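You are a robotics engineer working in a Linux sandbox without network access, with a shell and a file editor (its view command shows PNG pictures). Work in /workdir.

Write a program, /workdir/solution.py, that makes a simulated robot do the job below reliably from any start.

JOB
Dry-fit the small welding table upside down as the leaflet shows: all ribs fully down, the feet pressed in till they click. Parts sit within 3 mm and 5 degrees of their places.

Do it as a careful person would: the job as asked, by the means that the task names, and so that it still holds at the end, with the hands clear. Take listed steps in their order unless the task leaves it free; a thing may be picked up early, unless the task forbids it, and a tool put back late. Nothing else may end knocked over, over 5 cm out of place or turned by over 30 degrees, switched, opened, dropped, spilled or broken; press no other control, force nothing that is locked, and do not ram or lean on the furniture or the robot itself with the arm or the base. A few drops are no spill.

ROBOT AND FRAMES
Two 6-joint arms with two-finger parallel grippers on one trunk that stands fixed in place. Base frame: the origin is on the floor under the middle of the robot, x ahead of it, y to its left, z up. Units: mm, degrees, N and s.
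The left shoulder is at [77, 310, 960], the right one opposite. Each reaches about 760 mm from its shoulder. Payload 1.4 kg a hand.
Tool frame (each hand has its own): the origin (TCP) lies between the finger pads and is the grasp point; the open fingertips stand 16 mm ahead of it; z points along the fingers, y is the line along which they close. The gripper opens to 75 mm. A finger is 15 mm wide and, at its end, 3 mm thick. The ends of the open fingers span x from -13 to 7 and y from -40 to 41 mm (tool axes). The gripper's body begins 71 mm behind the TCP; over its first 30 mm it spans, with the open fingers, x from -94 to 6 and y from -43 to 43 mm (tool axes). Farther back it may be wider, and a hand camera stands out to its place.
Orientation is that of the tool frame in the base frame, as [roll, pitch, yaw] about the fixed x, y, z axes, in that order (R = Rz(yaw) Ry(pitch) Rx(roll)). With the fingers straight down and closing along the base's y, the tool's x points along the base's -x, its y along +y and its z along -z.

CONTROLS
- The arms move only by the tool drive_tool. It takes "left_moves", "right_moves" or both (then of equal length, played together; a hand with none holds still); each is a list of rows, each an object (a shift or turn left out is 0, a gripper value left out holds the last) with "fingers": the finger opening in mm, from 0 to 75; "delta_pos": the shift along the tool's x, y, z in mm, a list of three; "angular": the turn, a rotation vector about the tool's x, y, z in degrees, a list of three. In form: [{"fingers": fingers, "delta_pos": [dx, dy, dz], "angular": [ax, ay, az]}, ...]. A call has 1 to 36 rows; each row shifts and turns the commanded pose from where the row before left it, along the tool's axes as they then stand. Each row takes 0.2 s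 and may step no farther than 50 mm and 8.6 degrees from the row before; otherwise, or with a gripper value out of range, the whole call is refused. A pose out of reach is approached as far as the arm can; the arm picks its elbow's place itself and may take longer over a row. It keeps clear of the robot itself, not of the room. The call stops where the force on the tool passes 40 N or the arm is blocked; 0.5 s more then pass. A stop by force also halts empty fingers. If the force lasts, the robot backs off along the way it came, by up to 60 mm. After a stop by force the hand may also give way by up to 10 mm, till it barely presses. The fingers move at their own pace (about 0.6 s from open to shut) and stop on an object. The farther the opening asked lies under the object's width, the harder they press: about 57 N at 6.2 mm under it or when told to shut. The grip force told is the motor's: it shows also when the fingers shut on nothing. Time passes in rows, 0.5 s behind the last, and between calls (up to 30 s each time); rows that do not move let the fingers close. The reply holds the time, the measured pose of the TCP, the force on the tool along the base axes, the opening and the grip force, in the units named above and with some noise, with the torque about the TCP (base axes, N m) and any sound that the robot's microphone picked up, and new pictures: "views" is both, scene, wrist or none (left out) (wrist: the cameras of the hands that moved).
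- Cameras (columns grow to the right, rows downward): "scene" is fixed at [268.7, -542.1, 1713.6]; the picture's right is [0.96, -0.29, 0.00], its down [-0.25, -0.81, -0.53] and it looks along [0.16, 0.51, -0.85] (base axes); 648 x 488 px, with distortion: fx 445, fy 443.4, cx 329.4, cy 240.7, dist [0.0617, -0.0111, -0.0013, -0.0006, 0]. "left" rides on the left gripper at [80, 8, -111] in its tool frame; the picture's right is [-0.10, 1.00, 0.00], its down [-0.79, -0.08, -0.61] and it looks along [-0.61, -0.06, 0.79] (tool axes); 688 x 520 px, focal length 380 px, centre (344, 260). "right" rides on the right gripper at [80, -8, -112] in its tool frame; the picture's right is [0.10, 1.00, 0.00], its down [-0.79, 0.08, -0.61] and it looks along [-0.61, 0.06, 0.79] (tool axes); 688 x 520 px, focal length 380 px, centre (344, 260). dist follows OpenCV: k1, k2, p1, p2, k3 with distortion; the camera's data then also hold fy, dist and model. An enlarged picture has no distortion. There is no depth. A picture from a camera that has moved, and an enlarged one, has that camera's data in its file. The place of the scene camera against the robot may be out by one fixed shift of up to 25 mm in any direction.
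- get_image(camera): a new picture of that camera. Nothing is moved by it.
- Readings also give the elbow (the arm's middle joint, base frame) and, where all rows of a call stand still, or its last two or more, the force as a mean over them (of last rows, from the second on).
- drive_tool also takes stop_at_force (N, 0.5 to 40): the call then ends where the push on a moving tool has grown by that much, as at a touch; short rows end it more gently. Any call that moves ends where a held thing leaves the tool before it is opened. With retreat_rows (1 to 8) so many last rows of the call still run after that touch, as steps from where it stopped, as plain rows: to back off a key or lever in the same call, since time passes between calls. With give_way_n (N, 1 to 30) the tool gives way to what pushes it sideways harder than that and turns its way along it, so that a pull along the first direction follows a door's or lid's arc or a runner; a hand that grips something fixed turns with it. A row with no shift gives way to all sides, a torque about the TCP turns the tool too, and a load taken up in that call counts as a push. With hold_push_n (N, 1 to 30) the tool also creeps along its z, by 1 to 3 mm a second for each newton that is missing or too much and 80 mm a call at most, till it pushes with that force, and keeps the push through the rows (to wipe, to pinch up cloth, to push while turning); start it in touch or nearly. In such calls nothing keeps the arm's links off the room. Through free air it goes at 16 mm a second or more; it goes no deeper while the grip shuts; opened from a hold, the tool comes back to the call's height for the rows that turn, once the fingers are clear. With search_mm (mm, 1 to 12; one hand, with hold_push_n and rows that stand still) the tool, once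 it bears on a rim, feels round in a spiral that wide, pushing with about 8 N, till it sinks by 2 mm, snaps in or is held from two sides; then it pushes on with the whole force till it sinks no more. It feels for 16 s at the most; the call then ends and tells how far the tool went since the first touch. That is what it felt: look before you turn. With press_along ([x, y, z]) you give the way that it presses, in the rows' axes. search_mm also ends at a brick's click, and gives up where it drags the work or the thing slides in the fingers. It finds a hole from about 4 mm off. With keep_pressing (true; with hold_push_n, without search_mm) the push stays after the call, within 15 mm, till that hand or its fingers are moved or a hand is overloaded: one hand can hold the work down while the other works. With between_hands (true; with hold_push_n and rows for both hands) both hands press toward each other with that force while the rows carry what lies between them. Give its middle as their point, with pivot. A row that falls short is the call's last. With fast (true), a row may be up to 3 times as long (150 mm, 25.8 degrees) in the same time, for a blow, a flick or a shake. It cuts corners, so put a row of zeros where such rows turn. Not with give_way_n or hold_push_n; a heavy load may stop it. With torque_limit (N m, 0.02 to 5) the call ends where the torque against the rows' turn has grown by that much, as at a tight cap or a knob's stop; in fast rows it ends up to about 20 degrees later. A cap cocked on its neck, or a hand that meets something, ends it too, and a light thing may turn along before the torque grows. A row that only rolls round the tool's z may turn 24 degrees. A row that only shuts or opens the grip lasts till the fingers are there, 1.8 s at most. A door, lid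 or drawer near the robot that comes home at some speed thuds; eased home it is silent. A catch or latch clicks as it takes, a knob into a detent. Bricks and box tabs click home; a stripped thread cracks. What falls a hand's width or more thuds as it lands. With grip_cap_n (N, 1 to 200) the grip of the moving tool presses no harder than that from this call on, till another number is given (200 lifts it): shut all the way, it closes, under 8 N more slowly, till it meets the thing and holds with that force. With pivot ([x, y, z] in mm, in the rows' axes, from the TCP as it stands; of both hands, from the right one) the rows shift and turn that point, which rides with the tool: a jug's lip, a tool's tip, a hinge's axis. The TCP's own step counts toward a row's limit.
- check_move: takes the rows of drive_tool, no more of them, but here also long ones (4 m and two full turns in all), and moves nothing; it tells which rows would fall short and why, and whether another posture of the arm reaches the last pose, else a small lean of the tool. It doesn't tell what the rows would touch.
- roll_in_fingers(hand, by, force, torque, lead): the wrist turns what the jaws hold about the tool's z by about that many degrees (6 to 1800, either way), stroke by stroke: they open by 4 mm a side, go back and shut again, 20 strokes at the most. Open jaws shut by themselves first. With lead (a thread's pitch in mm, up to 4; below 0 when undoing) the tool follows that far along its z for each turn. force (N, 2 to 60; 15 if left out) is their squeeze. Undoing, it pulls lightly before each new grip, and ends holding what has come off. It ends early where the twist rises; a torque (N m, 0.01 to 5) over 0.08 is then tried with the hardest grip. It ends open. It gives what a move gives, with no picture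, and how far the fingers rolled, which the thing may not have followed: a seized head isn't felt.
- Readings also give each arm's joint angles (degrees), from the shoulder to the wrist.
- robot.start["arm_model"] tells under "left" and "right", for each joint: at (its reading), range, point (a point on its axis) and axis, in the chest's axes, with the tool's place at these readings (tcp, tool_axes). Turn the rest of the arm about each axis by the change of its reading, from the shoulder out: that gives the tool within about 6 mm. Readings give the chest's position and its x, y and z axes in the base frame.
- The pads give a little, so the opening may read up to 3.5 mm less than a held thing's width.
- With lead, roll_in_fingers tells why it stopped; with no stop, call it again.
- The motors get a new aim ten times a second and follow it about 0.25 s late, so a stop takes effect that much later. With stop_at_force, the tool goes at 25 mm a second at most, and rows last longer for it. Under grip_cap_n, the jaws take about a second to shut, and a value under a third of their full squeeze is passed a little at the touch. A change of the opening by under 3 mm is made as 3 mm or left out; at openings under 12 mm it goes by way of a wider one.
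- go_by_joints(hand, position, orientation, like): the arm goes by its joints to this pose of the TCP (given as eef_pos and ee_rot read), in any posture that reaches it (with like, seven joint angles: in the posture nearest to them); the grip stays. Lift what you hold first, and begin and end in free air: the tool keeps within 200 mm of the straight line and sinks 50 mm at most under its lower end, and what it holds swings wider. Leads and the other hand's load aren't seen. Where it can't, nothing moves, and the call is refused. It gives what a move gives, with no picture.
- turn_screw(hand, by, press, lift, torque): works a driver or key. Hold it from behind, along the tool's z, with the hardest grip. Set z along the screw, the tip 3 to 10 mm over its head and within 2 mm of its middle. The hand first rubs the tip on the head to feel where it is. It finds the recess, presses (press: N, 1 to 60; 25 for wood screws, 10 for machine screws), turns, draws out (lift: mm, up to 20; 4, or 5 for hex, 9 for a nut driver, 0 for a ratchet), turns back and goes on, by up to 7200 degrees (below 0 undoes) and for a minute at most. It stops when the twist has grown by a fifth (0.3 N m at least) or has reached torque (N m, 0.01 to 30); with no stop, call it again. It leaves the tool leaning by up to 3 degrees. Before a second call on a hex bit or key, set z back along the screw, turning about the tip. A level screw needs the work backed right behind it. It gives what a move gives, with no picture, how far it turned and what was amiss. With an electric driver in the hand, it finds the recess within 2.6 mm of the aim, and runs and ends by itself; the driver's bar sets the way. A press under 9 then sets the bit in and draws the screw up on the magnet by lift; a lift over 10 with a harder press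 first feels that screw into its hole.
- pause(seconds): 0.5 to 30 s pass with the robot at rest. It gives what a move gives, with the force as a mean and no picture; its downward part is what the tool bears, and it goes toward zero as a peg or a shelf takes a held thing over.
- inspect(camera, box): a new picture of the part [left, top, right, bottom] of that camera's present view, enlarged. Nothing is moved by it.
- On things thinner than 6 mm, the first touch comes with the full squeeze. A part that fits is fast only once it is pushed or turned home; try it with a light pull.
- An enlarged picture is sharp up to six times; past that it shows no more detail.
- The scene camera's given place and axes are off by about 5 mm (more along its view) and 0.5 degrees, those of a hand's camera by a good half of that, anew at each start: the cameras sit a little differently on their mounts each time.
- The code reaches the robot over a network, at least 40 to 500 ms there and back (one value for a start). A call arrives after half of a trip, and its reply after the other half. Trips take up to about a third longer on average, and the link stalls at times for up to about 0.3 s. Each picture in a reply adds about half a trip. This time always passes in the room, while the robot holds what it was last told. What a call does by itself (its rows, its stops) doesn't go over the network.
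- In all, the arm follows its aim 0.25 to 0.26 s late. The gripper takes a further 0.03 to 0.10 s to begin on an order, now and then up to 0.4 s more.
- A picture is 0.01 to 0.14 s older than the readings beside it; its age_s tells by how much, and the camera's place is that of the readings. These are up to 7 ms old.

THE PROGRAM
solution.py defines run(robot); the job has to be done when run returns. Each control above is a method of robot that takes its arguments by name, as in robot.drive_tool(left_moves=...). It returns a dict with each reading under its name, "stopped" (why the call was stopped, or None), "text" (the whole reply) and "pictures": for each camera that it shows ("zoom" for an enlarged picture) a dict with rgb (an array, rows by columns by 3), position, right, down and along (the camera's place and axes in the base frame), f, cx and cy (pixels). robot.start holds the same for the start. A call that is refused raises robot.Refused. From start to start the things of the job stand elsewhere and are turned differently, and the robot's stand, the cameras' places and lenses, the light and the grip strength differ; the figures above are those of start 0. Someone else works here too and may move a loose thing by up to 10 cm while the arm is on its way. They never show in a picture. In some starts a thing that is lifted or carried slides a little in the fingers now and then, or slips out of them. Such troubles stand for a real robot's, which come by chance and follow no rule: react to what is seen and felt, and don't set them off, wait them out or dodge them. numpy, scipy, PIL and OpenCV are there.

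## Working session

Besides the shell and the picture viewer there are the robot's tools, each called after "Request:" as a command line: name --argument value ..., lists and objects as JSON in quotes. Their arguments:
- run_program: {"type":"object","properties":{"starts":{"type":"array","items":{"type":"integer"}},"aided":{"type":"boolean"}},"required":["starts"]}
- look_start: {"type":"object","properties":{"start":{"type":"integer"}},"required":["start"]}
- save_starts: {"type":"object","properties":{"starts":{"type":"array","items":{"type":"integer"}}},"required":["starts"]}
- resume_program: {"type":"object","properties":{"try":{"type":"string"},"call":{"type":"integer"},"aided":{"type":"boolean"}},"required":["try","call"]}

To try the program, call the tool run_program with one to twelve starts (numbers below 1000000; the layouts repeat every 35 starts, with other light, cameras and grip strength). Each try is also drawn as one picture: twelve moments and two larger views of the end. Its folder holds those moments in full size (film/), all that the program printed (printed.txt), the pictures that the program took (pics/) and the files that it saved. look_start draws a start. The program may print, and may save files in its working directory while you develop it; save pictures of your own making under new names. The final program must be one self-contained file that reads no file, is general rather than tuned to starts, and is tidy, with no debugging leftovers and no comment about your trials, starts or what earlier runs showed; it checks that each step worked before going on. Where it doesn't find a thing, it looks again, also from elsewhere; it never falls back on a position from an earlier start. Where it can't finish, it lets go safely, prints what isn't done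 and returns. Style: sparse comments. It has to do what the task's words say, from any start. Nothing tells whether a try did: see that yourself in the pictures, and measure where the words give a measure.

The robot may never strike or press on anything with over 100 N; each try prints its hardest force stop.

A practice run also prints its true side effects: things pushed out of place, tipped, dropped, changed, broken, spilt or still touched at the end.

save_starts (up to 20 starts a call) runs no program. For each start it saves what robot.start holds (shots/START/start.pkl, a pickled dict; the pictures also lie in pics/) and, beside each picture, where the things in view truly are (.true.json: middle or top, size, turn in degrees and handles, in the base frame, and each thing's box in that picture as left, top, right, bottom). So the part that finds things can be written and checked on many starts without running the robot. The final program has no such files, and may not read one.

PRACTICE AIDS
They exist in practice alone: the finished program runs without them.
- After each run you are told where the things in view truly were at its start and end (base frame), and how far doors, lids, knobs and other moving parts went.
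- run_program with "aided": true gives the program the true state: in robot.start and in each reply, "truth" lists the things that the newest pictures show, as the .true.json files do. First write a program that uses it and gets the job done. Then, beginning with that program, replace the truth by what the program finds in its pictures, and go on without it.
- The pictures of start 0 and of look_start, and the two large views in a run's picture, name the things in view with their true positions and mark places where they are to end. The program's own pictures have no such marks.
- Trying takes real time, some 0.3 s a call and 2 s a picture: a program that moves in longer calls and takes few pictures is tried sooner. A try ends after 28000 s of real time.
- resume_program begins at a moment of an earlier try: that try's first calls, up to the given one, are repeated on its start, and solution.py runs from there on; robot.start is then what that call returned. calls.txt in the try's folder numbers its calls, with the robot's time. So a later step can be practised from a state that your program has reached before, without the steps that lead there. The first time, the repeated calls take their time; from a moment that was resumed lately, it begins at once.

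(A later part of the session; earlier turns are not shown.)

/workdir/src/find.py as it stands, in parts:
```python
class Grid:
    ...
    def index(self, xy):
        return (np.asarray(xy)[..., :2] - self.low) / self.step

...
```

```bash
cd /workdir && cat > t58.py <<'E'
import glob,re,sys,collections
import numpy as np
R=collections.defaultdict(list)
for f in sorted(glob.glob('runs/%s_start*/log.txt'%sys.argv[1])):
    for l in open(f):
        if 'TRIAL' in l:
            w=l.replace('[',' ').replace(']',' ').split()
            i=w.index('TRIAL')
            R[w[i+1],int(w[i+2])].append([float(x) for x in w[i+3:]]+[int(f.split('start')[1].split('/')[0])])
for k in sorted(R):
    a=np.array(R[k]); lim=6 if k[0]=='foot' else 38
    print(k,len(a),'ok',(a[:,0]<lim).mean().round(3), np.percentile(a[:,0],[5,25,50,75,90,95]).round(1))
    print('   fails', [(round(r[0],1),r[1:4].round(1).tolist(),int(r[4]),int(r[5])) for r in a if r[0]>=lim][:14])
E
python t58.py 037
```

```text
('foot', 0) 96 ok 0.688 [ 0.8  1.6  2.5  8.8 12.4 12.9]
   fails [(np.float64(12.4), [-1.0, 0.4, 0.2], 12, 46), (np.float64(12.0), [-0.6, 0.7, -0.2], 12, 46), (np.float64(9.8), [1.8, 0.1, 0.5], 30, 46), (np.float64(11.2), [-0.2, 1.5, -0.5], 3, 49), (np.float64(13.4), [0.4, -1.1, 0.1], 9, 49), (np.float64(11.2), [-0.4, 1.4, -0.1], 36, 64), (np.float64(12.6), [0.2, -0.3, 0.1], 35, 64), (np.float64(11.2), [0.6, -2.0, 0.7], 37, 65), (np.float64(11.2), [1.8, -0.8, 1.2], 22, 65), (np.float64(8.0), [-0.7, 0.4, 0.2], 32, 67), (np.float64(14.0), [1.4, -0.2, 0.6], 33, 67), (np.float64(12.4), [-0.2, 1.1, -0.5], 10, 68), (np.float64(8.8), [-1.0, 1.7, 0.0], 9, 68), (np.float64(6.5), [0.5, -1.2, 0.4], 13, 68)]
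('foot', 1) 96 ok 0.719 [ 1.1  2.   2.8  7.  12.8 13. ]
   fails [(np.float64(12.9), [0.2, -0.4, -0.6], 12, 46), (np.float64(12.7), [-1.4, -0.7, -0.5], 12, 46), (np.float64(10.0), [-1.6, -0.0, -0.5], 30, 46), (np.float64(11.6), [-0.1, 1.0, 0.3], 3, 49), (np.float64(12.8), [0.6, -0.5, -0.1], 12, 49), (np.float64(13.5), [-0.8, -0.6, -1.0], 9, 49), (np.float64(13.1), [-0.4, -0.7, 0.3], 11, 67), (np.float64(12.9), [-0.1, 0.1, 1.5], 11, 67), (np.float64(13.7), [-1.3, 0.5, 0.0], 8, 68), (np.float64(6.0), [1.6, -1.0, -0.0], 13, 68), (np.float64(6.1), [0.4, -0.3, -0.2], 13, 68), (np.float64(12.2), [0.8, -1.4, -0.4], 44, 68), (np.float64(13.0), [-0.8, -0.9, -0.1], 40, 68), (np.float64(11.0), [1.9, 1.3, -0.4], 36, 69)]
('foot', 2) 96 ok 0.667 [ 1.2  2.1  3.1 11.3 12.8 13.3]
   fails [(np.float64(13.3), [-1.0, -0.3, 1.0], 9, 46), (np.float64(12.8), [-1.1, -0.6, 0.5], 12, 46), (np.float64(11.9), [-2.8, 0.8, -0.9], 23, 46), (np.float64(9.3), [1.7, 1.2, 1.1], 11, 49), (np.float64(13.7), [-2.4, -0.1, -0.5], 9, 49), (np.float64(12.8), [-1.6, -0.1, -0.3], 10, 65), (np.float64(12.4), [-0.9, -0.8, 1.0], 23, 67), (np.float64(12.9), [-0.2, -0.6, 0.8], 11, 67), (np.float64(12.9), [-0.1, -0.4, 1.3], 10, 68), (np.float64(13.9), [-0.2, -1.5, -1.3], 8, 68), (np.float64(6.2), [-0.3, -1.1, -0.8], 13, 68), (np.float64(6.2), [-1.3, -0.2, -0.2], 13, 68), (np.float64(12.1), [1.0, -0.6, -0.7], 44, 68), (np.float64(13.3), [0.2, -1.0, 0.3], 40, 68)]
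('foot', 3) 96 ok 0.698 [ 0.7  1.9  3.   7.9 12.2 12.8]
   fails [(np.float64(12.8), [0.2, 0.9, -0.2], 12, 46), (np.float64(12.4), [-1.8, -1.5, 0.3], 12, 46), (np.float64(11.9), [-1.2, -2.6, -0.3], 23, 46), (np.float64(9.3), [1.4, 0.3, -0.0], 30, 46), (np.float64(9.0), [0.5, -1.0, 0.8], 11, 49), (np.float64(12.1), [0.7, -1.6, 0.3], 30, 49), (np.float64(13.7), [-1.7, 0.5, 0.8], 9, 49), (np.float64(12.1), [0.3, -1.9, -0.6], 23, 67), (np.float64(8.9), [-1.1, 0.0, -0.5], 24, 67), (np.float64(12.9), [1.2, -1.7, -1.4], 11, 67), (np.float64(6.5), [0.1, -0.4, 0.1], 33, 67), (np.float64(8.6), [2.1, 0.6, -0.5], 9, 68), (np.float64(6.4), [1.5, -0.2, 1.0], 13, 68), (np.float64(6.2), [2.3, -0.4, -0.3], 13, 68)]
('leg', 0) 96 ok 1.0 [22.4 26.8 29.8 32.4 34.  34.8]
   fails []
('leg', 1) 96 ok 0.99 [24.5 28.2 30.6 32.9 34.2 35.1]
   fails [(np.float64(47.9), [-1.9, 0.2, -0.9], 58, 75)]
('leg', 2) 96 ok 1.0 [25.7 28.9 31.6 33.7 35.2 35.8]
   fails []
```

```bash
cd /workdir && cat src/job.py
```

```text
NAMES = {'long': 'long rib', 'cross': 'cross rib', 'leg': 'leg', 'foot': 'foot'}
SURVEY = [(330, 130, -35, 12), (400, 200, -100, 10), (190, 60, -10, 0), (300, -20, 35, 12), (430, 250, 0, 28),
          (450, 480, -60, 15), (320, 330, 0, 15), (300, 300, 75, 5), (200, 520, -10, 10), (150, 330, 0, 0)]


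def level(T):
    return frame(T[:3, 3], (0, 0, yaw_of(T)))


class Job:
    def __init__(self, robot):
        self.robot, self.scene = robot, Scene()
        self.arms = [Arm(robot, hand) for hand in ('left', 'right')]
        self.arms[0].partner, self.arms[1].partner = self.arms[::-1]
        self.busy, self.placed_at, self.setbacks, self.hitch = None, np.eye(4), 0, 'parts were lost'

    # Moving about

    @staticmethod
    def parking(arm):
        return down((360, arm.side * 390, 1000) if arm.held else (270, arm.side * 430, 1005), 0, 10)

    def reach(self, arm, T, fingers=None, settle=False):
        """Takes the tool to a pose if there is a free way."""
        held = arm.held and (arm.held.shape, arm.held.T)
        space = Space(self.scene.parts(), arm.partner.balls())
        height = 55 if held and arm.held.kind == 'foot' else 135
        for _ in range(2):
            way = route(arm, space, arm.joints_for(T), max(arm.gap, fingers or 0), held, self.scene.inland, height)
            note('go', arm.hand, way and len(way[0]), way and way[1].min())
            if not way or arm.travel(*way, fingers, settle):
                return bool(way)
            if arm.bumped:
                break
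        raise Trouble('the arm was stopped on its way')

    def park(self, arm):
        """The other arm may have to go first."""
        for each in (arm, arm.partner, arm):
            if self.reach(each, self.parking(each), None if each.held else 0) and each is arm:
                return
        arm.line(arm.tool.T @ BACK if not arm.held else shifted(arm.tool.T, APPROACH * UP))
        raise Trouble('no free way')

    def go(self, arm, T, fingers=None, settle=False):
        if not self.reach(arm, T, fingers, settle):
            self.park(arm.partner)
            if not self.reach(arm, T, fingers, settle):
                raise Trouble('no free way')

    def make_room(self, arm, poses):
        """Parks the other arm if it is at work, or near any of these tool poses."""
        other, poses = arm.partner, np.array(poses)
        balls = arm_balls(arm, arm.aim(poses), poses, 50, arm.held and (arm.held.shape, arm.held.T))
        if other is self.busy or Space([], other.balls()).clearance(*balls, 0).min() < 25:
            self.park(other)
        self.busy = arm

    def watch(self, holder, pose, elsewhere=False):
        """Has the other arm look from the side at the place that a held part is going to."""
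        arm = holder.partner
        centre, view = self.scene.plate.T[:3, 3], arm.sample
        poses = np.array([down(centre + rotm((0, 0, arm.side * bearing)) @ (away, 0, up), arm.side * bearing + 180 + aside, lean)
                          for bearing in range(70, 151, 16) for away in (260, 310) for up in (190, 240)
                          for aside in (-30, 0, 30) for lean in (0, 15, 30)])
        poses = np.vstack([poses[arm.room(arm.aim(poses)) > 8], arm.tool.T[None]])
        free = np.ones(len(poses), bool)
        for T in (holder.tool.T, pose @ inv(holder.held.T)):
            space = Space(self.scene.parts(), arm_balls(holder, holder.aim(T), T, 50, (holder.held.shape, holder.held.T)))
            free &= space.around(arm, arm.aim(poses), poses, 0) > 30
        cameras = poses @ arm.mount
        points = [apply(pose, hull_balls(holder.held.shape)[::4, :3]) + z * UP for z in (0, 70)]
        points = np.vstack(points + [apply(self.scene.plate.T, SHAPES['plate'].pieces[::8, :3])])
        seen = view.shows(view.pixels(apply(np.linalg.inv(cameras), points)), 12).mean(1)
        ray = pose[:3, 3] - cameras[:, :3, 3]
        side_on = np.abs(ray @ holder.tool.T[:3, 1]) / np.linalg.norm(ray, axis=1) * (holder.held.kind != 'foot')
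        score = np.where(free, 3 * seen + side_on - np.linalg.norm(ray, axis=1) / 600, -9)
        score[-1] += 0.25
        score -= elsewhere * (np.linalg.norm(ray - ray[-1], axis=1) < 110)
        for i in np.argsort(-score)[:4]:
            note('watch', score[i], seen[i], side_on[i], poses[i, :3, 3])
            if i == len(poses) - 1 or free[i] and self.reach(arm, poses[i], 0, settle=True):
                break

    # Seeing

    @staticmethod
    def outlook(arm, x, y, yaw, lean):
        """A tool pose high over the bench that has the camera as near above a place as the arm can bring it."""
        T = down((0, 0, 980), yaw, lean)
        T[:2, 3] = (x, y) - apply(T, arm.mount[:3, 3])[:2]
        while arm.room(arm.aim(T)) < 4:
            T[:2, 3] += 0.02 * (arm.base[:2] + (200, 0) - T[:2, 3])
        return T

    def tour(self, arm, shift=0):
        """Pictures of one arm's side of the bench, the first of them with open fingers."""
        arm.grip(75)
        shots = [(arm.picture(), arm.tool.reading, arm.gap)]
        for x, y, yaw, lean in SURVEY:
            arm.swing(self.outlook(arm, x + shift, arm.side * (y + shift), arm.side * (yaw - shift / 2), lean), 0)
            shots.append((arm.picture(), arm.tool.reading, arm.gap))
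        arm.swing(self.parking(arm))
        return shots

    def circle(self, centre):
        """Pictures of one spot from several sides, taken by the nearer arm."""
        arm, views = self.arms[int(centre[1] < 0)], []
        poses = np.array([down((0, 0, 0), yaw, lean) for yaw in range(-150, 151, 15) for lean in (-10, 0, 10, 20, 30)])
        rays = (poses @ arm.mount)[:, :3, :3] @ (0, -0.28, 0.96)
        poses = shifted(poses, centre - 290 * rays - (poses @ arm.mount)[:, :3, 3])
        self.park(arm.partner)
        q = arm.aim(poses)
        apart = np.where((arm.room(q) > 5) & (Space(self.scene.parts()).around(arm, q, poses, 0) > 25), 2 - rays[:, 2], 0)
        chosen = []
        while len(chosen) < 6 and apart.max() > 0.08:
            chosen.append(apart.argmax())
            apart = np.minimum(apart, np.linalg.norm(rays - rays[chosen[-1]], axis=1))
        for i in sorted(chosen):
            if self.reach(arm, poses[i], 0, settle=True):
                views.append(arm.view((arm.picture(), arm.tool.reading, arm.gap)))
        self.busy = arm
        return views

    def survey(self, shift):
        views = []
        for arm in self.arms:
            arm.swing(self.parking(arm))
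        for arm in self.arms:
            shots = self.tour(arm, shift)
            shut = {**shots[1][0], 'rgb': np.median([s[0]['rgb'] for s in shots[1:6]], 0).astype(np.uint8)}
            arm.mount = true_mount(arm.mount, [(shut, 0), (shots[0][0], 75)])
            views += [arm.view(shot) for shot in shots]
            arm.sample = views[-1]
        if not self.scene.calibrate(views):
            raise Trouble('the plate was not found')
        self.scene.furnish(views)
        for kind in KINDS:
            self.scene.gather(views, kind)
        self.scene.add_racks()
        for arm in self.arms:
            arm.expect(arm.tool, *arm.tool.reading)

    def look_again(self, shift):
        """Finds the plate anew and, with both hands free, the loose parts too."""
        scene, free = self.scene, [arm for arm in self.arms if not arm.held]
        for arm in self.arms:
            self.park(arm)
        views = [arm.view(shot) for arm in free for shot in self.tour(arm, shift)]
        if not scene.find_plate(views):
            raise Trouble('the plate was not found')
        for arm in free:
            arm.expect(arm.tool, *arm.tool.reading)
        if len(free) == 2:
            scene.review(views)
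            for part in list(scene.lost):
                scene.seek(views, part, part.T)
            for kind in KINDS:
                scene.gather(views, kind)
            scene.add_racks()

    def search(self, part):
        """Looks for a lost part from close by: where it last was, and on later searches round that place."""
        scene, n = self.scene, part.searches
        near = shifted(part.T, rotm((0, 0, 137 * n)) @ (-100 * (n > 0), 0, 0))
        part.searches += 1
        xy = apply(near, part.shape.hull.mean(0))[:2]
        below = [p.world[2, 3] for p in scene.fitted if p.kind == 'leg' and np.linalg.norm(p.middle[:2] - xy) < 25]
        views = self.circle(np.r_[xy, max(below, default=BENCH + 20)])
        if not views:
            raise Trouble('a part was not found')
        scene.learn_from(views, scene.plate)
        scene.review(views)
        if scene.seek(views, part, near):
            scene.review(views)
        elif n % 3 == 1:
            raise Trouble('a part was not found')

    def spot(self, arm, part):
        """Finds a loose part anew from close by."""
        T = part.T
        for rest, _ in KINDS[part.kind].rests:
            if abs(rest[2, 3] - T[2, 3]) < 3.5 and rest[2, :3] @ T[2, :3] > 0.995:
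                T = shifted(T, (rest[2, 3] - T[2, 3]) * UP)
        part.expect(T, KINDS[part.kind].doubt(T, 2))
        sets = fit([arm.view()], [part], [part], self.scene.parts())
        share, count = agreement(sets)
        note('spot', part.kind, share, count, agreement(sets, least=0.65)[0], twist(inv(T) @ part.T), sets)
        if share < 0.6 or count < 8 or agreement(sets, least=0.65)[0] < 0.2:
            part.T = T
            raise Lost(part)

    def sight_plate(self, arm, view, doubt=0.5):
        """Fits the hand and the plate, with all that is on it, to each other."""
        scene, plate = self.scene, self.scene.plate
        before, reading = plate.T, arm.tool.reading
        for shift in (doubt, 4 * doubt + 2):
            plate.expect(before, spread(shift, shift, 0.01, 0.002, 0.002, shift / 3))
            arm.expect(arm.tool, *reading)
            sets = fit([view], [plate] + scene.fitted, [arm.tool, plate], self.screens())
            share, count = agreement(sets)
            note('plate', share, count, surprise(arm.tool), twist(inv(arm.tool.T0) @ arm.tool.T), twist(inv(before) @ plate.T)[[0, 1, 5]], sets)
            if share > 0.62 and count > 20 and surprise(arm.tool) < 60:
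                arm.learn(arm.tool)
                return True
        plate.T = before
        arm.expect(arm.tool, *reading)
        return False

    def screens(self):
        return self.scene.parts() + [a.held for a in self.arms if a.held]

    def sight_held(self, arm, views):
        """Finds how the held part lies in the fingers; it may have slid."""
        part = arm.held
        T, cov = part.T, part.post + pivoting(inv(part.T), spread(0.6, 0.2, 0.6, 0.3, 0.6, 0.2))
        tries = []
        for slid in (0, 1):
            part.expect(T, cov + slid * pivoting(inv(T), spread(6, 0.3, 6, 0.5, 7, 0.5)))
            sets = fit(views, [part], [part], self.screens())
            share, count = agreement(sets)
            note('held', part.kind, share, count, twist(inv(T) @ part.T), np.sqrt(np.diag(part.post)), sets)
            tries.append((share * (count > 4) - 0.05 * slid, part.T, part.post))
            if share > 0.93 and count > 4:
                break
        share, *found = max(tries, key=lambda t: t[0])
        part.expect(*(found if share > 0.6 else (T, cov)))
        return share > 0.6

    def sight(self, arm, pressed=False):
        """Finds the hand and what it holds against the plate, with the other hand's camera too."""
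        scene, other = self.scene, arm.partner
        views = [arm.view(), other.view()]
        views[1].cover(*arm_balls(arm, arm.q, arm.tool.T, arm.gap))
        aside = self.sight_plate(other, views[1])
        if pressed:
            arm.tool.expect(arm.tool.T, arm.tool.cov + spread(2, 2, 2, 0.5, 0.5, 0.5))
            sets = fit(views[:1], [scene.plate] + scene.fitted, [arm.tool], self.screens())
            note('pressed', agreement(sets), twist(inv(arm.tool.T0) @ arm.tool.T), sets)
        elif not self.sight_plate(arm, views[0]) and not aside:
            return False
        return self.sight_held(arm, views[:1 + aside])

    # Sliding the plate

    def grip_plate(self, arm, grasp, gap):
        """Sets the fingertips into two holes and pinches the web between them."""
        plate, tips = self.scene.plate, (1, 0, 13)
        for _ in range(4):
            arm.hold_still(shifted(plate.T @ grasp, 9 * UP), tips)
            self.sight_plate(arm, arm.view())
            T = plate.T @ grasp
            arm.hold_still(shifted(T, 7 * UP), tips, 0.6)
            arm.line(T, step=2, settle=True)
            note('in holes', twist(inv(plate.T) @ arm.tool.T @ inv(grasp)))
            if (apply(arm.tool.T, tips) - apply(T, tips))[2] > 1.3:
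                arm.bear(np.array([T] * 17), tips, circling(17, 2) - 2 * UP, 0, 0.8)
                note('circled', twist(inv(plate.T) @ arm.tool.T @ inv(grasp)))
            arm.bear(np.array([T] * 3), tips, -2 * UP)
            arm.grip(20)
            note('web', arm.gap, twist(inv(plate.T) @ arm.tool.T @ inv(grasp)))
            if gap - 16 < arm.gap < gap - 2:
                return
            arm.grip(gap - 3)
            arm.line(shifted(T, 15 * UP), step=3)
            arm.grip(gap)
        arm.line(shifted(T, 40 * UP))
        raise Trouble('the fingers missed the holes')

    def slide(self, arm, grasp, gap, target):
        plate = self.scene.plate
        self.make_room(arm, [plate.T @ grasp, target @ grasp])
        self.go(arm, shifted(plate.T @ grasp, 40 * UP), gap, settle=True)
        if not self.sight_plate(arm, arm.view()):
            raise Trouble('the plate is not where it was')
        self.grip_plate(arm, grasp, gap)
        force, torque, tips = np.array([0, 0, -2.0]), 0.0, (1, 0, 13)
        for _ in range(45):
            left = twist(inv(plate.T) @ target)
            size = max(np.linalg.norm(left[:2]), 3 * abs(left[5]))
            if size < 6:
                break
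            poses = between(plate.T, target, np.linspace(0, min(12 / size, 1), 4)[1:]) @ grasp
            arm.bear(poses, tips, force, torque)
            now = level(arm.tool.T @ inv(grasp))
            plate.T = shifted(now, (plate.T[2, 3] - now[2, 3]) * UP)
            force[:2] += 0.12 * (apply(poses[-1], tips) - apply(arm.tool.T, tips))[:2]
            force[:2] *= min(1, 22 / np.linalg.norm(force[:2]))
            torque = np.clip(torque + 0.08 * yaw_of(poses[-1] @ inv(arm.tool.T)), -2, 2)
            note('drag', twist(inv(plate.T) @ target)[[0, 1, 5]], force, torque, twist(inv(plate.T) @ arm.tool.T @ inv(grasp))[2:5], arm.gap)
        arm.bear(np.array([plate.T @ grasp] * 4), tips, force * np.linspace(1, 0, 4)[:, None], 0, 1)
        arm.grip(gap)
        arm.line(shifted(plate.T @ grasp, 40 * UP), step=4, settle=True)
        if not self.sight_plate(arm, arm.view(), 3):
            raise Trouble('the plate is not where it was')

    # Picking and placing

    def take(self, hop):
        """From a pose short of the grasp, closes the fingers on a part."""
        arm, part, way = hop.arm, hop.part, KINDS[hop.part.kind]
        T, tips, askew = hop.tool, (1, 0, 16), hop.skew * (0, 0, 0, 1, 1, 1) / 2
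        arm.hold_still(T @ BACK, within=2)
        arm.line(T, step=5, settle=True)
        if apply(T, tips)[2] < BENCH + 4 + 6 * self.scene.on_plate(part):
            arm.bear(np.array([T] * 5), tips, -1.5 * UP, 0, 0.5)
        note('at grasp', twist(inv(T) @ arm.tool.T))
        arm.grip(0)
        note('gripped', arm.gap, twist(inv(T) @ arm.tool.T))
        if not max(0.85 * hop.width - 5, 1) < arm.gap < hop.width + 3.5 + np.linalg.norm(askew):
            arm.grip(hop.opening)
            arm.line(T @ BACK)
            raise Lost(part)
        off = twist(inv(arm.tool.T) @ T)
        play = spread(1.2, 0.6, 1.1, 0.7, 1.2, 0.6 if way.rib else 2) + np.outer(askew, askew) + spread(1, 0, 1, 1, 1, 1) * hop.skew.any() * 5
        part.parent, arm.held, arm.load = arm.tool, part, way.weight
        part.expect(frame(off[:3] * (1, 0, 1), off[3:] * (0, 1, 0) - askew[3:]) @ inv(hop.grasp), pivoting(hop.grasp, play))

    def pick(self, hop):
        arm, part, way = hop.arm, hop.part, KINDS[hop.part.kind]
        part.T = hop.source
        self.make_room(arm, [hop.tool] + ([] if hop.final or hop.target is None else [hop.target @ hop.grasp]))
        self.go(arm, hop.tool @ BACK, hop.opening, settle=True)
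        self.spot(arm, part)
        hop.source = level(part.T) if way.rib and part.T[2, 2] > 0.975 and abs(part.T[2, 0]) < 0.05 else part.T
        lift = max(way.lift, way.hover * self.scene.on_plate(part))
        self.take(hop)
        self.scene.loose.remove(part)
        arm.line(shifted(hop.tool, lift * UP), step=5)

    def stand_up(self, arm):
        """Sets the held part down upright, if need be by way of the other hand."""
        part, way = arm.held, KINDS[arm.held.kind]
        self.sight_held(arm, [arm.view()])
        station = station_for(self.scene, arm, way, inv(part.T))
        if station is None and self.hand_over(arm):
            arm = arm.partner
            station = station_for(self.scene, arm, way, inv(part.T))
        if station is None:
            self.lay_down(arm)
        else:
            self.set_down(arm, station)

    def hand_over(self, giver):
        """Passes a part to the other hand, which takes it by its top."""
        taker, part, way = giver.partner, giver.held, KINDS[giver.held.kind]
        self.park(taker)
        pose, grasp = meeting(self.scene, giver, way, inv(part.T), giver.gap + 1) or (None, None)
        if pose is None or not self.reach(giver, pose @ inv(part.T), settle=True):
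            return False
        self.sight_held(giver, [giver.view()])
        if not self.reach(taker, part.world @ grasp @ BACK, way.opening, settle=True):
            return False
        offered = Part(part.kind, part.world, pivoting(frame(part.shape.hull.mean(0)), spread(3, 3, 3, 1, 1, 1)))
        sets = fit([taker.view()], [offered], [offered])
        note('offered', agreement(sets), twist(inv(part.world) @ offered.T), sets)
        try:
            self.take(Hop(0, taker, part, offered.T if agreement(sets)[0] > 0.55 else part.world, grasp))
        except Lost:
            if giver.held:
                return False
            raise
        giver.held, giver.load = None, 0.0
        giver.grip(opening_for(giver.gap))
        giver.line(giver.tool.T @ BACK)
        self.park(giver)
        self.sight_held(taker, [taker.view()])
        return True

    def lay_down(self, arm):
        """Puts the held part on the bare bench, any way up."""
        for T in lay_bys(self.scene, arm):
            if self.reach(arm, shifted(T, 30 * UP)):
                arm.line(T, step=4, settle=True)
                self.scene.lose(arm.let_go())
                arm.grip(min(round(arm.gap) + 20, 75))
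                arm.line(shifted(T, 50 * UP))
                return
        raise Trouble('there is no room to set a part down')

    def release(self, arm, pose):
        T, part = pose @ inv(arm.held.T), arm.let_go()
        part.T = pose
        arm.line(T, settle=True)
        note('letting go', twist(inv(T) @ arm.tool.T))
        arm.grip(KINDS[part.kind].opening)
        arm.line(T @ BACK, step=6, settle=True)
        return part

    def set_down(self, arm, pose):
        seat = Seat(arm, Node(np.eye(4)), pose)
        self.go(arm, seat.tool(25), settle=True)
        self.sight_held(arm, [arm.view()])
        seat.land()
        self.scene.loose.append(self.release(arm, level(arm.held.world)))

    def insert(self, arm, place):
        part, plate, way = arm.held, self.scene.plate, KINDS[arm.held.kind]
        seat, arm.clicked = Seat(arm, plate, place), False
        self.make_room(arm, [seat.tool(0), seat.tool(way.hover + 20)])
        above = seat.tool(way.hover + 20)
        self.go(arm, above if arm.room(arm.joints_for(above)) > 6 else seat.tool(way.hover - 2), settle=True)
        for attempt in range(4):
            if attempt % 2 == 0:
                self.watch(arm, seat.pose(0), attempt > 0)
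                part.post = part.post + spread(1, 0, 1, 0, 0.5, 0) * attempt
                if not self.sight(arm):
                    raise Trouble('the part or the plate is out of sight')
            seat.poise(1.5)
            self.sight(arm)
            seat.poise(0.8)
            seat.enter()
            seat.lower(5 if part.kind == 'foot' else 2.5)
            self.sight(arm, pressed=True)
            note('seen', seat.offset())
            if seat.offset()[2] < way.home and not seat.astray():
                break
            seat.back_out()
        else:
            raise Jammed('a part does not go in')
        if part.kind == 'foot' and not seat.press():
            seat.back_out()
            raise Jammed('a foot does not click')
        self.release(arm, seat.pose(0))
        part.T, part.parent = place, plate
        self.scene.fitted.append(part)
        self.check(arm, part)

    def check(self, arm, newest):
        """Looks whether the parts on the plate sit in their places; one that does not counts as loose again."""
        scene, other = self.scene, arm.partner
        views = [arm.view(), other.view()]
        views[1].cover(*arm.balls())
        views = [view for view in views if self.sight_plate(view.arm, view)]
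        if not views:
            raise Trouble('the plate is out of sight')
        sets = [Edges(view, scene.fitted, scene.parts()) for view in views]
        for edges in sets:
            edges.search(6, 4)
        for part in [p for p in scene.fitted if p.kind == newest.kind != 'foot']:
            share, count = agreement(sets, [part])
            if part is newest or share < 0.65 and count > 15:
                self.check_seat(part, views)

    def check_seat(self, part, views):
        scene, place, shares = self.scene, part.T, []
        for rise, tilt, lean in ((0.3, 0.2, 0.5), (2, 0.6, 5)):
            part.expect(place, spread(0.4, 0.4, rise, tilt, tilt, 0.4) + leaning(lean) * (part.kind == 'long'))
            seen = fit(views, [part], [part], scene.parts())
            off, (share, count) = twist(inv(place) @ part.T), agreement(seen)
            note('check', part.kind, rise == 2, share, count, off, seen)
            shares.append(share)
        near = np.abs(off[:3]).max() < 2.4 and np.abs(off[3:]).max() < 3.5
        if count < 8 or max(shares) > 0.6 and (near or shares[0] > shares[1] - 0.08):
            part.T = place
            return
        scene.fitted.remove(part)
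        part.T, part.parent = part.world, None
        scene.loose.append(part)
        if share <= 0.6:
            raise Trouble('a part has left its place')

    # The job

    def open_places(self):
        """The places that are still empty, in the leaflet's order and within each step from far to near."""
        plate = self.scene.plate
        return [(kind, place) for kind, slots in STEPS
                for place in sorted((KINDS[kind].places[i] for i in slots), key=lambda T: -(plate.T @ T)[0, 3] if plate else 0)
                if self.scene.empty(place)]

    def bring_plate(self):
        """Slides the plate to where all its places are in reach, with any leg or foot in its way set aside first."""
        scene = self.scene
        plan = plan_slide(scene, self.arms)
        for part in in_the_way(scene, plan[-1]) if plan else ():
            swept = [Part('plate', T) for T in between(scene.plate.T, plan[-1], (0.5, 1))]
            scene.fixed += swept
            hop = hop_aside(scene, self.arms, part)
            del scene.fixed[-2:]
            if hop is None:
                raise Trouble('a part is in the way')
            note('ASIDE', part.kind, hop.source[:3, 3], hop.target[:3, 3])
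            self.pick(hop)
            self.set_down(hop.arm, hop.target)
        if plan:
            self.slide(*plan)
        self.placed_at = scene.plate.T

    def advance(self, kind, place):
        scene = self.scene
        checkpoint(self)
        for arm in self.arms:
            if arm.held:
                return self.stand_up(arm)
        for part in scene.lost:
            if not part.searches:
                return self.search(part)
        if not scene.fitted and len(scene.loose + scene.lost) < 18 and self.setbacks < 2:
            raise Trouble('a part was not found')
        if not scene.fitted and np.linalg.norm(scene.plate.T - self.placed_at) > 8:
            return self.bring_plate()
        hop = self.choose(kind, scene.plate.T @ place)
        if hop is None:
            for part in scene.lost:
                if part.kind == kind and part.searches < 12:
                    return self.search(part)
            raise Trouble('a part or its place is out of reach')
        note('HOP', kind, hop.arm.hand, hop.final, hop.cost, hop.source[:3, 3], hop.target is not None and hop.target[:3, 3], twist(hop.grasp @ FLIP)[[0, 4]], hop.width, hop.skew[[1, 3, 5]])
        turned = inv(scene.plate.T) @ hop.target if hop.final else None
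        hop.part.hops += 1
        try:
            self.pick(hop)
            if hop.final:
                self.insert(hop.arm, turned)
            elif hop.target is None:
                self.stand_up(hop.arm)
            else:
                self.set_down(hop.arm, hop.target)
        except Trouble as trouble:
            if not isinstance(trouble, Lost):
                KINDS[kind].avoid(hop.grasp)
            raise

    def choose(self, kind, goal):
        """The next hop. Parts that have fallen over or lie on the plate go first, as they may be in the way."""
        scene, rng = self.scene, np.random.default_rng(self.setbacks)
        parts = [p for p in scene.loose if p.kind == kind and p.hops < 12]
        for group in [[p] for p in parts if scene.on_plate(p) or p.T[2, 2] < 0.95] + [parts] * bool(parts):
            hop = next_hop(scene, self.arms, group, goal)
            for part in group:
                hop = hop or rescue_hop(scene, self.arms, part, rng)
            if hop:
                return hop

    def assemble(self):
        doubtful = False
        while self.open_places() and self.setbacks < 20:
            try:
                shift = (0, -25, 25)[self.setbacks % 3]
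                if self.scene.plate is None:
                    self.survey(shift)
                elif doubtful:
                    self.look_again(shift)
                doubtful = False
                self.advance(*self.open_places()[0])
            except Lost as lost:
                note('TROUBLE', 'Lost', lost.args[0].kind, traceback.extract_tb(lost.__traceback__)[2].name)
                self.scene.lose(*lost.args)
                self.setbacks += 1
            except (Trouble, ValueError, IndexError) as trouble:
                note('TROUBLE', repr(trouble), traceback.extract_tb(trouble.__traceback__)[2:][:1], '' if isinstance(trouble, Trouble) else 'CRASH' + traceback.format_exc())
                note(self.setbacks > CONF.get('most', 6) and 1 / 0)
                self.setbacks, doubtful, self.hitch = self.setbacks + 1, not isinstance(trouble, Jammed), trouble

    def finish(self):
        """Empties the hands, takes them clear and tells what is not done."""
        for arm in self.arms * 2 if self.scene.plate else ():
            with suppress(Trouble):
                if arm.held:
                    self.stand_up(arm)
                self.park(arm)
        left = Counter(kind for kind, _ in self.open_places())
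        if left:
            print('Not fitted:', ', '.join(f'{count} x {NAMES[kind]}' for kind, count in left.items()), f'({self.hitch})')
        else:
            print('The table is dry-fitted.')


def run(robot):
    job = Job(robot)
    try:
        job.assemble()
    finally:
        job.finish()
```

```bash
cd /workdir && cat src/arm.py src/model.py src/shapes.py
```

```text
class Trouble(Exception):
    pass


class Jammed(Trouble):
    """A part does not go home, though all is where it should be."""


class Lost(Trouble):
    """A part has left the fingers, or is not where it was."""


class Arm(Model):
    STIFFNESS = np.array([75, 75, 75, 10, 10, 10.0])
    FRICTION = np.array([0.3, 0.8, 0.6, 0.5, 0.4, 0.4])
    SHAKE = FRICTION * (1, 1, -1, 1, 1, 1)

    def __init__(self, robot, hand):
        super().__init__(robot.start, hand)
        self.robot, self.hand, self.side = robot, hand, 1 if hand == 'left' else -1
        self.mount = inv(read_pose(robot.start, hand)) @ camera_pose(robot.start['pictures'][hand])
        self.tool, self.held, self.load, self.partner = Node(np.eye(4)), None, 0.0, None
        self.clicked = self.bumped = False
        self.q, self.slack, self.effort = self.solve(read_pose(robot.start, hand)), *np.zeros((2, 6))
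        self.read(robot.start)
        self.sync()

    def read(self, reply, shaken=False):
        q = self.solve(read_pose(reply, self.hand))
        self.slack, self.q = np.clip(self.slack + (q - self.q) / 0.3, -1, 1) * (not shaken), q
        self.gap = reply[self.hand + '_finger_gap']
        self.clicked |= 'snap' in reply['text'] or 'click' in reply['text']
        self.expect(self.tool, q, self.gravity(q) - self.effort, self.slack)

    def sync(self):
        """Sets the commanded pose to the measured one, after a call that did not run to its end."""
        q = np.clip(self.q + self.spring(self.carrying(self.q)), self.LOW + 1, self.HIGH - 1)
        for lift in (0, 4, 12):
            T = shifted(self.fk(q), (0, 0, lift))
            position, angles = T[:3, 3].round(1), Rot.from_matrix(T[:3, :3]).as_euler('xyz', degrees=True).round(1)
            try:
                reply = self.robot.go_by_joints(hand=self.hand, position=position.tolist(), orientation=angles.tolist())
            except self.robot.Refused:
                continue
            self.command = frame(position, Rot.from_euler('xyz', angles, degrees=True).as_rotvec(degrees=True))
            break
        else:
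            self.command, reply = self.fk(self.q), self.robot.pause(seconds=0.5)
        self.effort = self.carrying(self.q)
        self.read(reply)

    def exerting(self, q, point, force, twist=0.0):
        """The joint torques (N m) that exert a force at a point of the tool frame, and a torque about the vertical."""
        J = self.jacobian(q, apply(self.fk(q), point))
        force = np.asarray(force, float) @ self.ends(self.theta)[0][:3, :3]
        return (J[..., :3] * force[..., None, :]).sum(-1) / 1000 + J[..., 5] * twist

    def carrying(self, q):
        middle = apply(self.held.T, self.held.shape.hull.mean(0)) if self.held else np.zeros(3)
        return self.exerting(q, middle, (0, 0, self.load))

    def spring(self, effort):
        return np.degrees(effort / self.STIFFNESS)

    def joints_for(self, T, extra=0.0):
        q = self.aim(T)
        return self.aim(T, self.gravity(q) - self.carrying(q) - extra)

    def rows_to(self, q):
        """Rows from the commanded pose to these joints. The robot rounds each row; what is lost goes into the next."""
        D = inv(self.command) @ self.fk(q)
        count = 1 + int(max(np.linalg.norm(D[:3, 3]) / 42, np.linalg.norm(rotv(D)) / 7.5))
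        for T in self.fk(np.linspace(self.solve(self.command), q, count + 1)[1:]):
            step = twist(inv(self.command) @ T)
            shift, turn = step[:3].round(1), step[3:].round(2)
            self.command = self.command @ frame(shift, turn)
            yield {'delta_pos': shift.tolist(), 'angular': turn.tolist()}

    def play(self, qs, extra=0.0, fingers=None, nudge=0.0, shaken=False):
        """Takes the arm through joint readings, one a row. The soft joints get a lead for the load and the extra torques."""
        efforts = self.carrying(qs) + extra
        rows = [row for q in np.clip(qs + self.spring(efforts) + nudge, self.LOW + 0.5, self.HIGH - 0.5) for row in self.rows_to(q)]
        if fingers is not None:
            rows[0]['fingers'] = fingers
        self.effort = efforts[-1]
        return all(self.drive(rows[i:i + 36], shaken) for i in range(0, len(rows), 36))

    def drive(self, rows, shaken=False, **options):
        """Tells whether the rows ran to their end. A stop sets both arms' commanded poses back."""
        try:
            reply = self.robot.drive_tool(**{self.hand + '_moves': rows}, **options)
        except self.robot.Refused:
            self.sync()
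            raise Trouble('a move was refused')
        self.read(reply, shaken)
        self.bumped = bool(reply['stopped']) and 'left the tool' not in reply['stopped']
        dropped = [arm.let_go() for arm in (self, self.partner) if arm.held and reply[arm.hand + '_finger_gap'] < 0.8]
        short = reply['stopped'] or 'out of reach' in reply['text']
        if short or options:
            self.sync()
        if reply['stopped']:
            self.partner.sync()
        if dropped:
            raise Lost(dropped[0])
        return not short

    def let_go(self):
        part, self.held, self.load = self.held, None, 0.0
        part.T, part.parent = part.world, None
        return part

    def glide(self, qs, extra=0.0, fingers=None, settle=False):
        """Plays a path with a lead for the joints' friction, or ends it in a fading shake that takes the friction out."""
        heading = np.diff(np.vstack([self.q, qs]), axis=0) * self.LEVER
        nudge = 0.8 * self.FRICTION * np.tanh(heading / (0.05 * np.linalg.norm(heading, axis=1, keepdims=True) + 0.1))
        if settle:
            shake = np.r_[np.linspace(1.7, 0.3, 14) * (-1) ** np.arange(14), 0]
            qs, nudge = np.vstack([qs, np.tile(qs[-1], (15, 1))]), np.vstack([nudge, shake[:, None] * self.SHAKE])
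        return self.play(qs, extra, fingers, nudge, settle)

    def line(self, T, step=6.0, **options):
        """Moves the tool straight to its true pose T."""
        d = twist(inv(self.tool.T) @ T)
        count = 1 + int(max(np.linalg.norm(d[:3]), 3 * np.linalg.norm(d[3:])) / step)
        return self.glide(self.joints_for(between(self.tool.T, T, np.linspace(0, 1, count + 1)[1:])), **options)

    def swing(self, T, fingers=None):
        """Moves by the joints, for use high over the bench."""
        return self.travel(np.linspace(self.q, self.joints_for(T), 30), np.full(30, 40.0), fingers)

    def bear(self, poses, point, forces, twist=0.0, shake=0.0):
        """Goes through tool poses while exerting forces at a point of the tool frame; shaking takes the joints' friction out."""
        extra = self.exerting(self.aim(poses), point, forces, twist)
        shake = shake * (-1) ** np.arange(len(poses)) * np.minimum(np.arange(len(poses))[::-1] / 3, 1)
        return self.play(self.joints_for(poses, extra), extra, None, shake[:, None] * self.SHAKE, shake.any())

    def travel(self, qs, clearance, fingers=None, settle=False):
        """Follows a planned way, slowly at its ends and where it is narrow."""
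        along = np.r_[0, np.cumsum(np.linalg.norm(np.diff(qs, axis=0) * self.LEVER, axis=1))]
        limit = np.clip(clearance * 1.3, 8, 34 if self.held else 46)
        limit[[0, -1]] = 6
        pace = np.sqrt((limit ** 2 + 16 * np.abs(along[:, None] - along)).min(1))
        rows = np.r_[0, np.cumsum(np.diff(along) * 2 / (pace[1:] + pace[:-1]))]
        at = np.linspace(0, rows[-1], 2 + int(rows[-1]))[1:]
        return self.glide(np.array([np.interp(at, rows, q) for q in qs.T]).T, fingers=fingers, settle=settle)

    def hold_still(self, T, point=(0, 0, 0), within=0.9):
        """Brings a point of the tool frame to rest where the pose T has it."""
        for attempt in range(3):
            self.line(T, settle=True)
            off = np.linalg.norm((apply(self.tool.T, point) - apply(T, point)) * (1, 1, 0.3))
            note('  still', apply(self.tool.T, point) - apply(T, point), (self.q - self.joints_for(T)) * 10)
            if off < within:
                break
            if off > 2.5 and attempt == 1:
                note('RESYNC')
                self.sync()

    def bear_down(self, force):
        self.drive([{}] * 25, hold_push_n=force, press_along=(-self.tool.T[2, :3]).tolist())

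    def grip(self, opening):
        for _ in range(4):
            if self.drive([{'fingers': opening}, {}]) and self.gap > opening - 4:
                break

    def picture(self):
        return self.robot.get_image(camera=self.hand)['pictures'][self.hand]

    def view(self, shot=None):
        """A new picture, tied to the hand, or the view of a shot (picture, readings, opening) with a pose of its own."""
        if shot:
            view = View(shot[0], self.expect(Node(np.eye(4)), *shot[1]), self.mount, shot[2])
        else:
            view = View(self.picture(), self.expect(self.tool, *self.tool.reading), self.mount, self.gap)
        view.arm = self
        return view

    def balls(self):
        held = self.held and (self.held.shape, self.held.T)
        return arm_balls(self, self.q, self.tool.T, self.gap, held)


def circling(count, force):
    """Level forces that go round in eight rows, swelling and fading."""
    angle = np.arange(count) * np.pi / 4
    return np.c_[np.cos(angle), np.sin(angle), 0 * angle] * force * np.abs(np.sin(np.linspace(0, np.pi, count)))[:, None] ** 0.5


class Seat:
    """Leads a held part into its place on a base."""

    def __init__(self, arm, base, place):
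        self.arm, self.base, self.way = arm, base, KINDS[arm.held.kind]
        self.end = frame(-self.way.height * UP)
        self.place = place @ self.end
        toward = np.sign(apply(inv(base.T @ place), arm.base))
        self.short, self.tilt = toward * self.way.short, np.cross(UP, toward * self.way.tilt)
        self.above = self.way.depth + 4 + self.way.tilt[0] / 4

    def pose(self, height, short=0.0, lean=0.0, wiggle=0.0):
        """The part with its lower end that high, short of its place and leaning by shares of the usual, and turned."""
        return self.base.T @ self.place @ frame(height * UP - short * self.short, lean * self.tilt + wiggle * UP) @ inv(self.end)

    def tool(self, *pose):
        return self.pose(*pose) @ inv(self.arm.held.T)

    def offset(self):
        """Where the part's lower end is against its place, and how it is turned."""
        return twist(inv(self.base.T @ self.place) @ self.arm.held.world @ self.end)

    def astray(self):
        return np.linalg.norm(self.offset()[:2]) > 7

    def push(self, poses, forces, shake=1.0):
        tip = (self.arm.held.T @ self.end)[:3, 3]
        return self.arm.bear(np.array([self.tool(*pose) for pose in poses]), tip, forces @ self.pose(0)[:3, :3].T, 0, shake)

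    def poise(self, within):
        self.arm.hold_still(self.tool(self.above, 1, 1), (self.arm.held.T @ self.end)[:3, 3], within)
        note('poised', self.offset())

    def land(self):
        self.arm.hold_still(self.tool(6), (self.arm.held.T @ self.end)[:3, 3], 2)
        self.push([(z,) for z in (4, 2, 0, -1, -2, -2, -2, -2)], -np.outer([0, 0, 0, 0, 0.5, 1, 1.5, 1.5], UP), 0.8)
        note('set down', self.offset())

    def enter(self):
        """A tilted part is set on the rim short of its place, pushed till its low edge meets the far side, and righted."""
        depth, short, shove, load = self.way.depth, self.short, self.way.shove, self.way.load
        if not short.any():
            self.push([(depth + z,) for z in (2, 1, 0, -1, -2, -3, -4, -6, -8, -10, -10)], np.zeros(3), 0.7)
            note('landed', self.offset())
            return
        self.push([(depth + z, 1, 1) for z in (3, 2, 1, 0, -1, -1, -1, -1, -1)], -np.outer([0] * 5 + [0.2, 0.5, 0.8, 1], load * UP), 0.7)
        note('landed', self.offset())
        side = np.sign(short)
        self.push([(depth - 1, 0, 1, self.way.rib * np.sin(k * np.pi / 3)) for k in range(14)], np.outer(np.minimum(np.arange(1, 15) / 9, 1) * shove, side) - load * UP)
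        note('pushed', self.offset())
        top = min(self.offset()[2], depth - 2)
        self.push([(max(top - 3 * k, 0), 0, 1 - k) for k in np.minimum(np.arange(13) / 6, 1)], np.outer(np.maximum(np.linspace(shove, -shove / 2, 13), 0), side) - 2.5 * UP)
        note('upright', self.offset())

    def lower(self, enough):
        """Lets the part down, and works it round where it sticks."""
        height, stuck = self.offset()[2], 0
        while height > enough and stuck < 3 and not self.astray():
            if stuck:
                self.push([(max(height - 5, 0), 0, 0, np.sin(k * 1.2)) for k in range(17)], circling(17, 1.5 + stuck) - 3 * UP)
            else:
                self.push([(max(height - 3 * k, -1),) for k in range(1, 6)], -3 * UP)
            before, height = height, self.offset()[2]
            stuck = stuck + 1 if before - height < 2 else 0
            note('lowered', self.offset())

    def back_out(self):
        height = self.offset()[2]
        self.push([(z,) for z in np.linspace(height, self.above, 4 + max(int((self.way.depth - height) / 4), 0))], np.zeros(3))

    def press(self):
        """Presses harder and harder, till just past the click."""
        arm, force = self.arm, 2
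        for force in range(6, 27, 4):
            last = arm.clicked
            going = self.push([(0,)] * 4, -force * UP, 0)
            note('press', force, self.offset(), arm.clicked)
            if last or not going:
                break
        if going:
            self.push([(0,)] * 5, -np.outer(np.linspace(force, 0, 5), UP), 0)
        if not arm.clicked:
            arm.bear_down(30)
        return arm.clicked


def finger_outline(gap):
    s, front = Shape([[(0, 0, 0), (0, 0, 0)]]), np.array([1.0, 0, 0])
    for side in (-1, 1):
        P = [np.array([8.0, side * (gap / 2 + y), z]) for y, z in ((0, 10.6), (1.6, 9.6), (6.3, -16.4), (21, -51.4))]
        for a, b in zip(P, P[1:]):
            s.edge(a, b, front, front, step=2.5)
    return s


def camera_pose(picture):
    return frame(picture['position'], rotv(np.c_[picture['right'], picture['down'], picture['along']]))


def true_mount(mount, shots):
    """The camera's place on the gripper, from the fingers' outline in some (picture, opening) pairs."""
    fingers = Node(np.eye(4), spread(3.5, 3, 3.5, 0.3, 0.3, 0.3))
    for picture, gap in shots:
        view, part = View(picture, Node(np.eye(4)), mount, gap), Part('fingers', np.eye(4), None, fingers, finger_outline(gap))
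        view.clear[:] = True
        before = fingers.T, fingers.post
        good = fit([view], [part], [fingers], [])[0].match()[0] > 0.7
        fingers.expect(*((fingers.T, fingers.post) if good else before))
    return inv(fingers.T) @ mount


class Model(Chain):
    """Where the tool truly is at given joint readings.

    Parameters: joint offsets (6), base pose (6), tool pose (6), sag per N m (4), half the backlash (3).
    """
    MEAN = np.array([0, 0.2, -0.15, 0.6, 0, 0, 0, 0, -2.6, 0, -0.8, 0, -0.7, 0, -0.5, 0, 0, 0, 0.03, 0.11, 0.54, 1.4, 0.13, 0.1, 0.05])
    SIGMA = np.array([1.2, 0.3, 0.3, 2, 2, 2.5, 20, 16, 1.5, 0.25, 0.3, 2, 0.6, 0.6, 0.8, 0.2, 0.2, 0.2, 0.03, 0.06, 0.25, 0.3, 0.04, 0.04, 0.04])
    DRIFT = np.array([0.08, 0.08, 0.08, 0.12, 0.12, 0.12] + [0] * 6 + [0.3] * 3 + [0] * 10)
    PLAY = spread(0.25, 0.25, 0.25, 0.06, 0.06, 0.06)
    USUAL = np.array([0, 8, 5.5, 0.3, 0, 0])

    def __init__(self, start, hand):
        super().__init__(start, hand)
        self.theta, self.P, self.learnt_at = self.MEAN.copy(), np.diag(self.SIGMA ** 2), None

    def gravity(self, q):
        """The joint torques (N m) of the arm's own weight."""
        J = self.joints(q)
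        weights = ((12, J[..., :2, :].mean(-2), 2), (10, J[..., 1:3, :].mean(-2), 3), (6, J[..., 2, :], 3),
                   (10, apply(self.fk(q), (-44, 0, -110)), 6))
        return sum(-w / 1000 * self.jacobian(q, p)[..., 2] * (np.arange(6) < n) for w, p, n in weights)

    def bend(self, theta, torque, slack):
        return theta[:6] + np.r_[0, theta[18:22], 0] * torque - np.r_[theta[22], 0, 0, 0, theta[23:]] * slack

    def ends(self, theta):
        return frame(self.base + theta[6:9], theta[9:12]) @ frame(-self.base), frame(theta[12:15], theta[15:18])

    def rebase(self, T):
        B = T @ self.ends(self.theta)[0]
        self.theta = np.r_[self.theta[:6], apply(B, self.base) - self.base, rotv(B), self.theta[12:]]

    def pose(self, q, torque=None, slack=0.0, theta=None):
        theta = self.theta if theta is None else theta
        B, E = self.ends(theta)
        return B @ self.fk(q + self.bend(theta, self.gravity(q) if torque is None else torque, slack)) @ E

    def aim(self, T, torque=USUAL, slack=0.0):
        """The joint readings at which the tool is truly at T."""
        B, E = self.ends(self.theta)
        return self.solve(inv(B) @ T @ inv(E)) - self.bend(self.theta, torque, slack)

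    def loosened(self, q):
        moved = 0.0 if self.learnt_at is None else min(0.15 + np.linalg.norm(q - self.learnt_at) / 40, 1.0)
        return self.P + np.diag(self.DRIFT ** 2) * moved

    def expect(self, node, q, torque, slack):
        T = self.pose(q, torque, slack)
        H = np.array([twist(inv(T) @ self.pose(q, torque, slack, self.theta + d / 100)) for d in np.eye(len(self.theta))]).T * 100
        node.expect(T, H @ self.loosened(q) @ H.T + self.PLAY)
        node.reading, node.H = (q, torque, slack), H
        return node

    def learn(self, node):
        """Carries what a fit found for a node made by expect over to the parameters."""
        q = node.reading[0]
        P = self.loosened(q)
        K = P @ node.H.T @ np.linalg.inv(node.cov)
        self.theta = self.theta + K @ twist(inv(node.T0) @ node.T)
        self.P, self.learnt_at = P - K @ (node.cov - node.post) @ K.T, q


BENCH = 740.0
LONG_Y = (-85.0, -49.25, 49.25, 85.0)
CROSS_X = (-135.0, -99.25, -33.0, 33.0, 99.25, 135.0)


class Shape:
    """Short pieces of a part's sharp edges, with their two faces' normals, and boxes that fill it."""

    def __init__(self, boxes):
        self.boxes = np.array(boxes, float).reshape(-1, 2, 3)
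        self.hull = np.array([self.boxes[:, 0].min(0), self.boxes[:, 1].max(0)])
        self.pieces = np.zeros((0, 13))

    def edge(self, a, b, n1, n2, convex=True, step=5.0):
        n = max(1, round(np.linalg.norm(b - a) / step))
        rows = [np.r_[a + (b - a) * (i + 0.5) / n, (b - a) / n, n1, n2, convex] for i in range(n)]
        self.pieces = np.vstack([self.pieces, rows])

    def prism(self, outline, low, high, axes=np.eye(3), caps=(1, -1), sides=True):
        u, v, w = np.asarray(axes, float)
        P = [x * u + y * v for x, y in outline]
        N = [np.cross(b - a, w) / np.linalg.norm(b - a) for a, b in zip(P, P[1:] + P[:1])]
        for i, (a, b) in enumerate(zip(P, P[1:] + P[:1])):
            for cap in caps:
                h = w * (high if cap > 0 else low)
                self.edge(a + h, b + h, N[i], cap * w)
            if sides and N[i] @ N[i - 1] < 0.8:
                self.edge(a + w * low, a + w * high, N[i - 1], N[i], np.cross(N[i - 1], N[i]) @ w > 0)
        return self


def rect(w, h, x=0.0, y=0.0):
    return [(x + a * w / 2, y + b * h / 2) for a, b in ((-1, -1), (1, -1), (1, 1), (-1, 1))]


def plate_shape():
    s = Shape([[(-150, -100, -6), (150, 100, 0)]]).prism(rect(300, 200), -6, 0, caps=(1,), sides=False)
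    for x in (-66, 66):
        for y in LONG_Y:
            s.prism(rect(30.3, 5.3, x, y)[::-1], -6, 0, caps=(1,), sides=False)
    for x in (-66, 0, 66):
        for y in (-25, 25):
            ring = [(x + 8.0 * np.cos(a), y - 8.0 * np.sin(a)) for a in np.radians(range(0, 360, 30))]
            s.prism(ring, -6, 0, caps=(1,), sides=False)
    return s


def rib_shape(half, notches, up):
    """Origin in the middle of the top edge; the notches open upward (with tabs below) or downward."""
    z, d = (0, -1) if up else (-44, 1)
    cut = [(x + a, z + d * b) for x in notches for a, b in ((-4.3, 0), (-2.8, 3), (-2.8, 22.4), (2.8, 22.4), (2.8, 3), (4.3, 0))]
    tabs = [(x + a, -44 - b) for x in (-66, 66) for a, b in ((-15, 0), (-15, 3.5), (-13.5, 5.4), (13.5, 5.4), (15, 3.5), (15, 0))]
    lower, upper = (tabs, cut) if up else (cut, [])
    outline = [(-half, -44), *lower, (half, -44), (half, 0), *upper[::-1], (-half, 0)]
    ends = [-half, *[x + a for x in notches for a in (-4, 4)], half]
    boxes = [[(a, -2.5, -44), (b, 2.5, 0)] for a, b in zip(ends[::2], ends[1::2])]
    boxes.append([(-half, -2.5, -44 if up else -21.5), (half, 2.5, -22.5 if up else 0)])
    if up:
        boxes += [[(x - 14, -2.5, -49), (x + 14, 2.5, -40)] for x in (-66, 66)]
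    return Shape(boxes).prism(outline, -2.5, 2.5, [(1, 0, 0), (0, 0, 1), (0, -1, 0)])


def leg_shape():
    s = Shape([[(-15, -15, -120), (15, 15, 0)]]).prism(rect(30, 30), -120, 0)
    return s.prism(rect(26, 26)[::-1], -120, 0, caps=(1,), sides=False)


def foot_shape():
    s = Shape([[(-14.8, -14.8, -11.7), (14.8, 14.8, 0)], [(-12.5, -12.5, -24), (12.5, 12.5, -9)]])
    return s.prism(rect(29.6, 29.6), -11.7, -0.2).prism(rect(25, 25), -24, -12, caps=(-1,))


def rack_shape(bar, half):
    return Shape([[(-bar - 11, -half, 0), (bar + 11, half, 8)]] + [[(x - 10, -half, 0), (x + 10, half, 26)] for x in (-bar, bar)])


SHAPES = {'plate': plate_shape(), 'long': rib_shape(145, CROSS_X, True), 'cross': rib_shape(95, LONG_Y, False),
          'leg': leg_shape(), 'foot': foot_shape(), 'long rack': rack_shape(79, 72), 'cross rack': rack_shape(69, 108),
          'leaflet': Shape([[(0, -210, -150), (297, 210, 0)]]).prism(rect(297, 420, 148.5), -3, 0, caps=(1,), sides=False),
          'stand': Shape([[(-200, -440, 600), (170, 440, 868)], [(-55, -55, 600), (55, 55, 1800)],
                          [(20, 250, 600), (135, 370, 1010)], [(20, -370, 600), (135, -250, 1010)]])}
```

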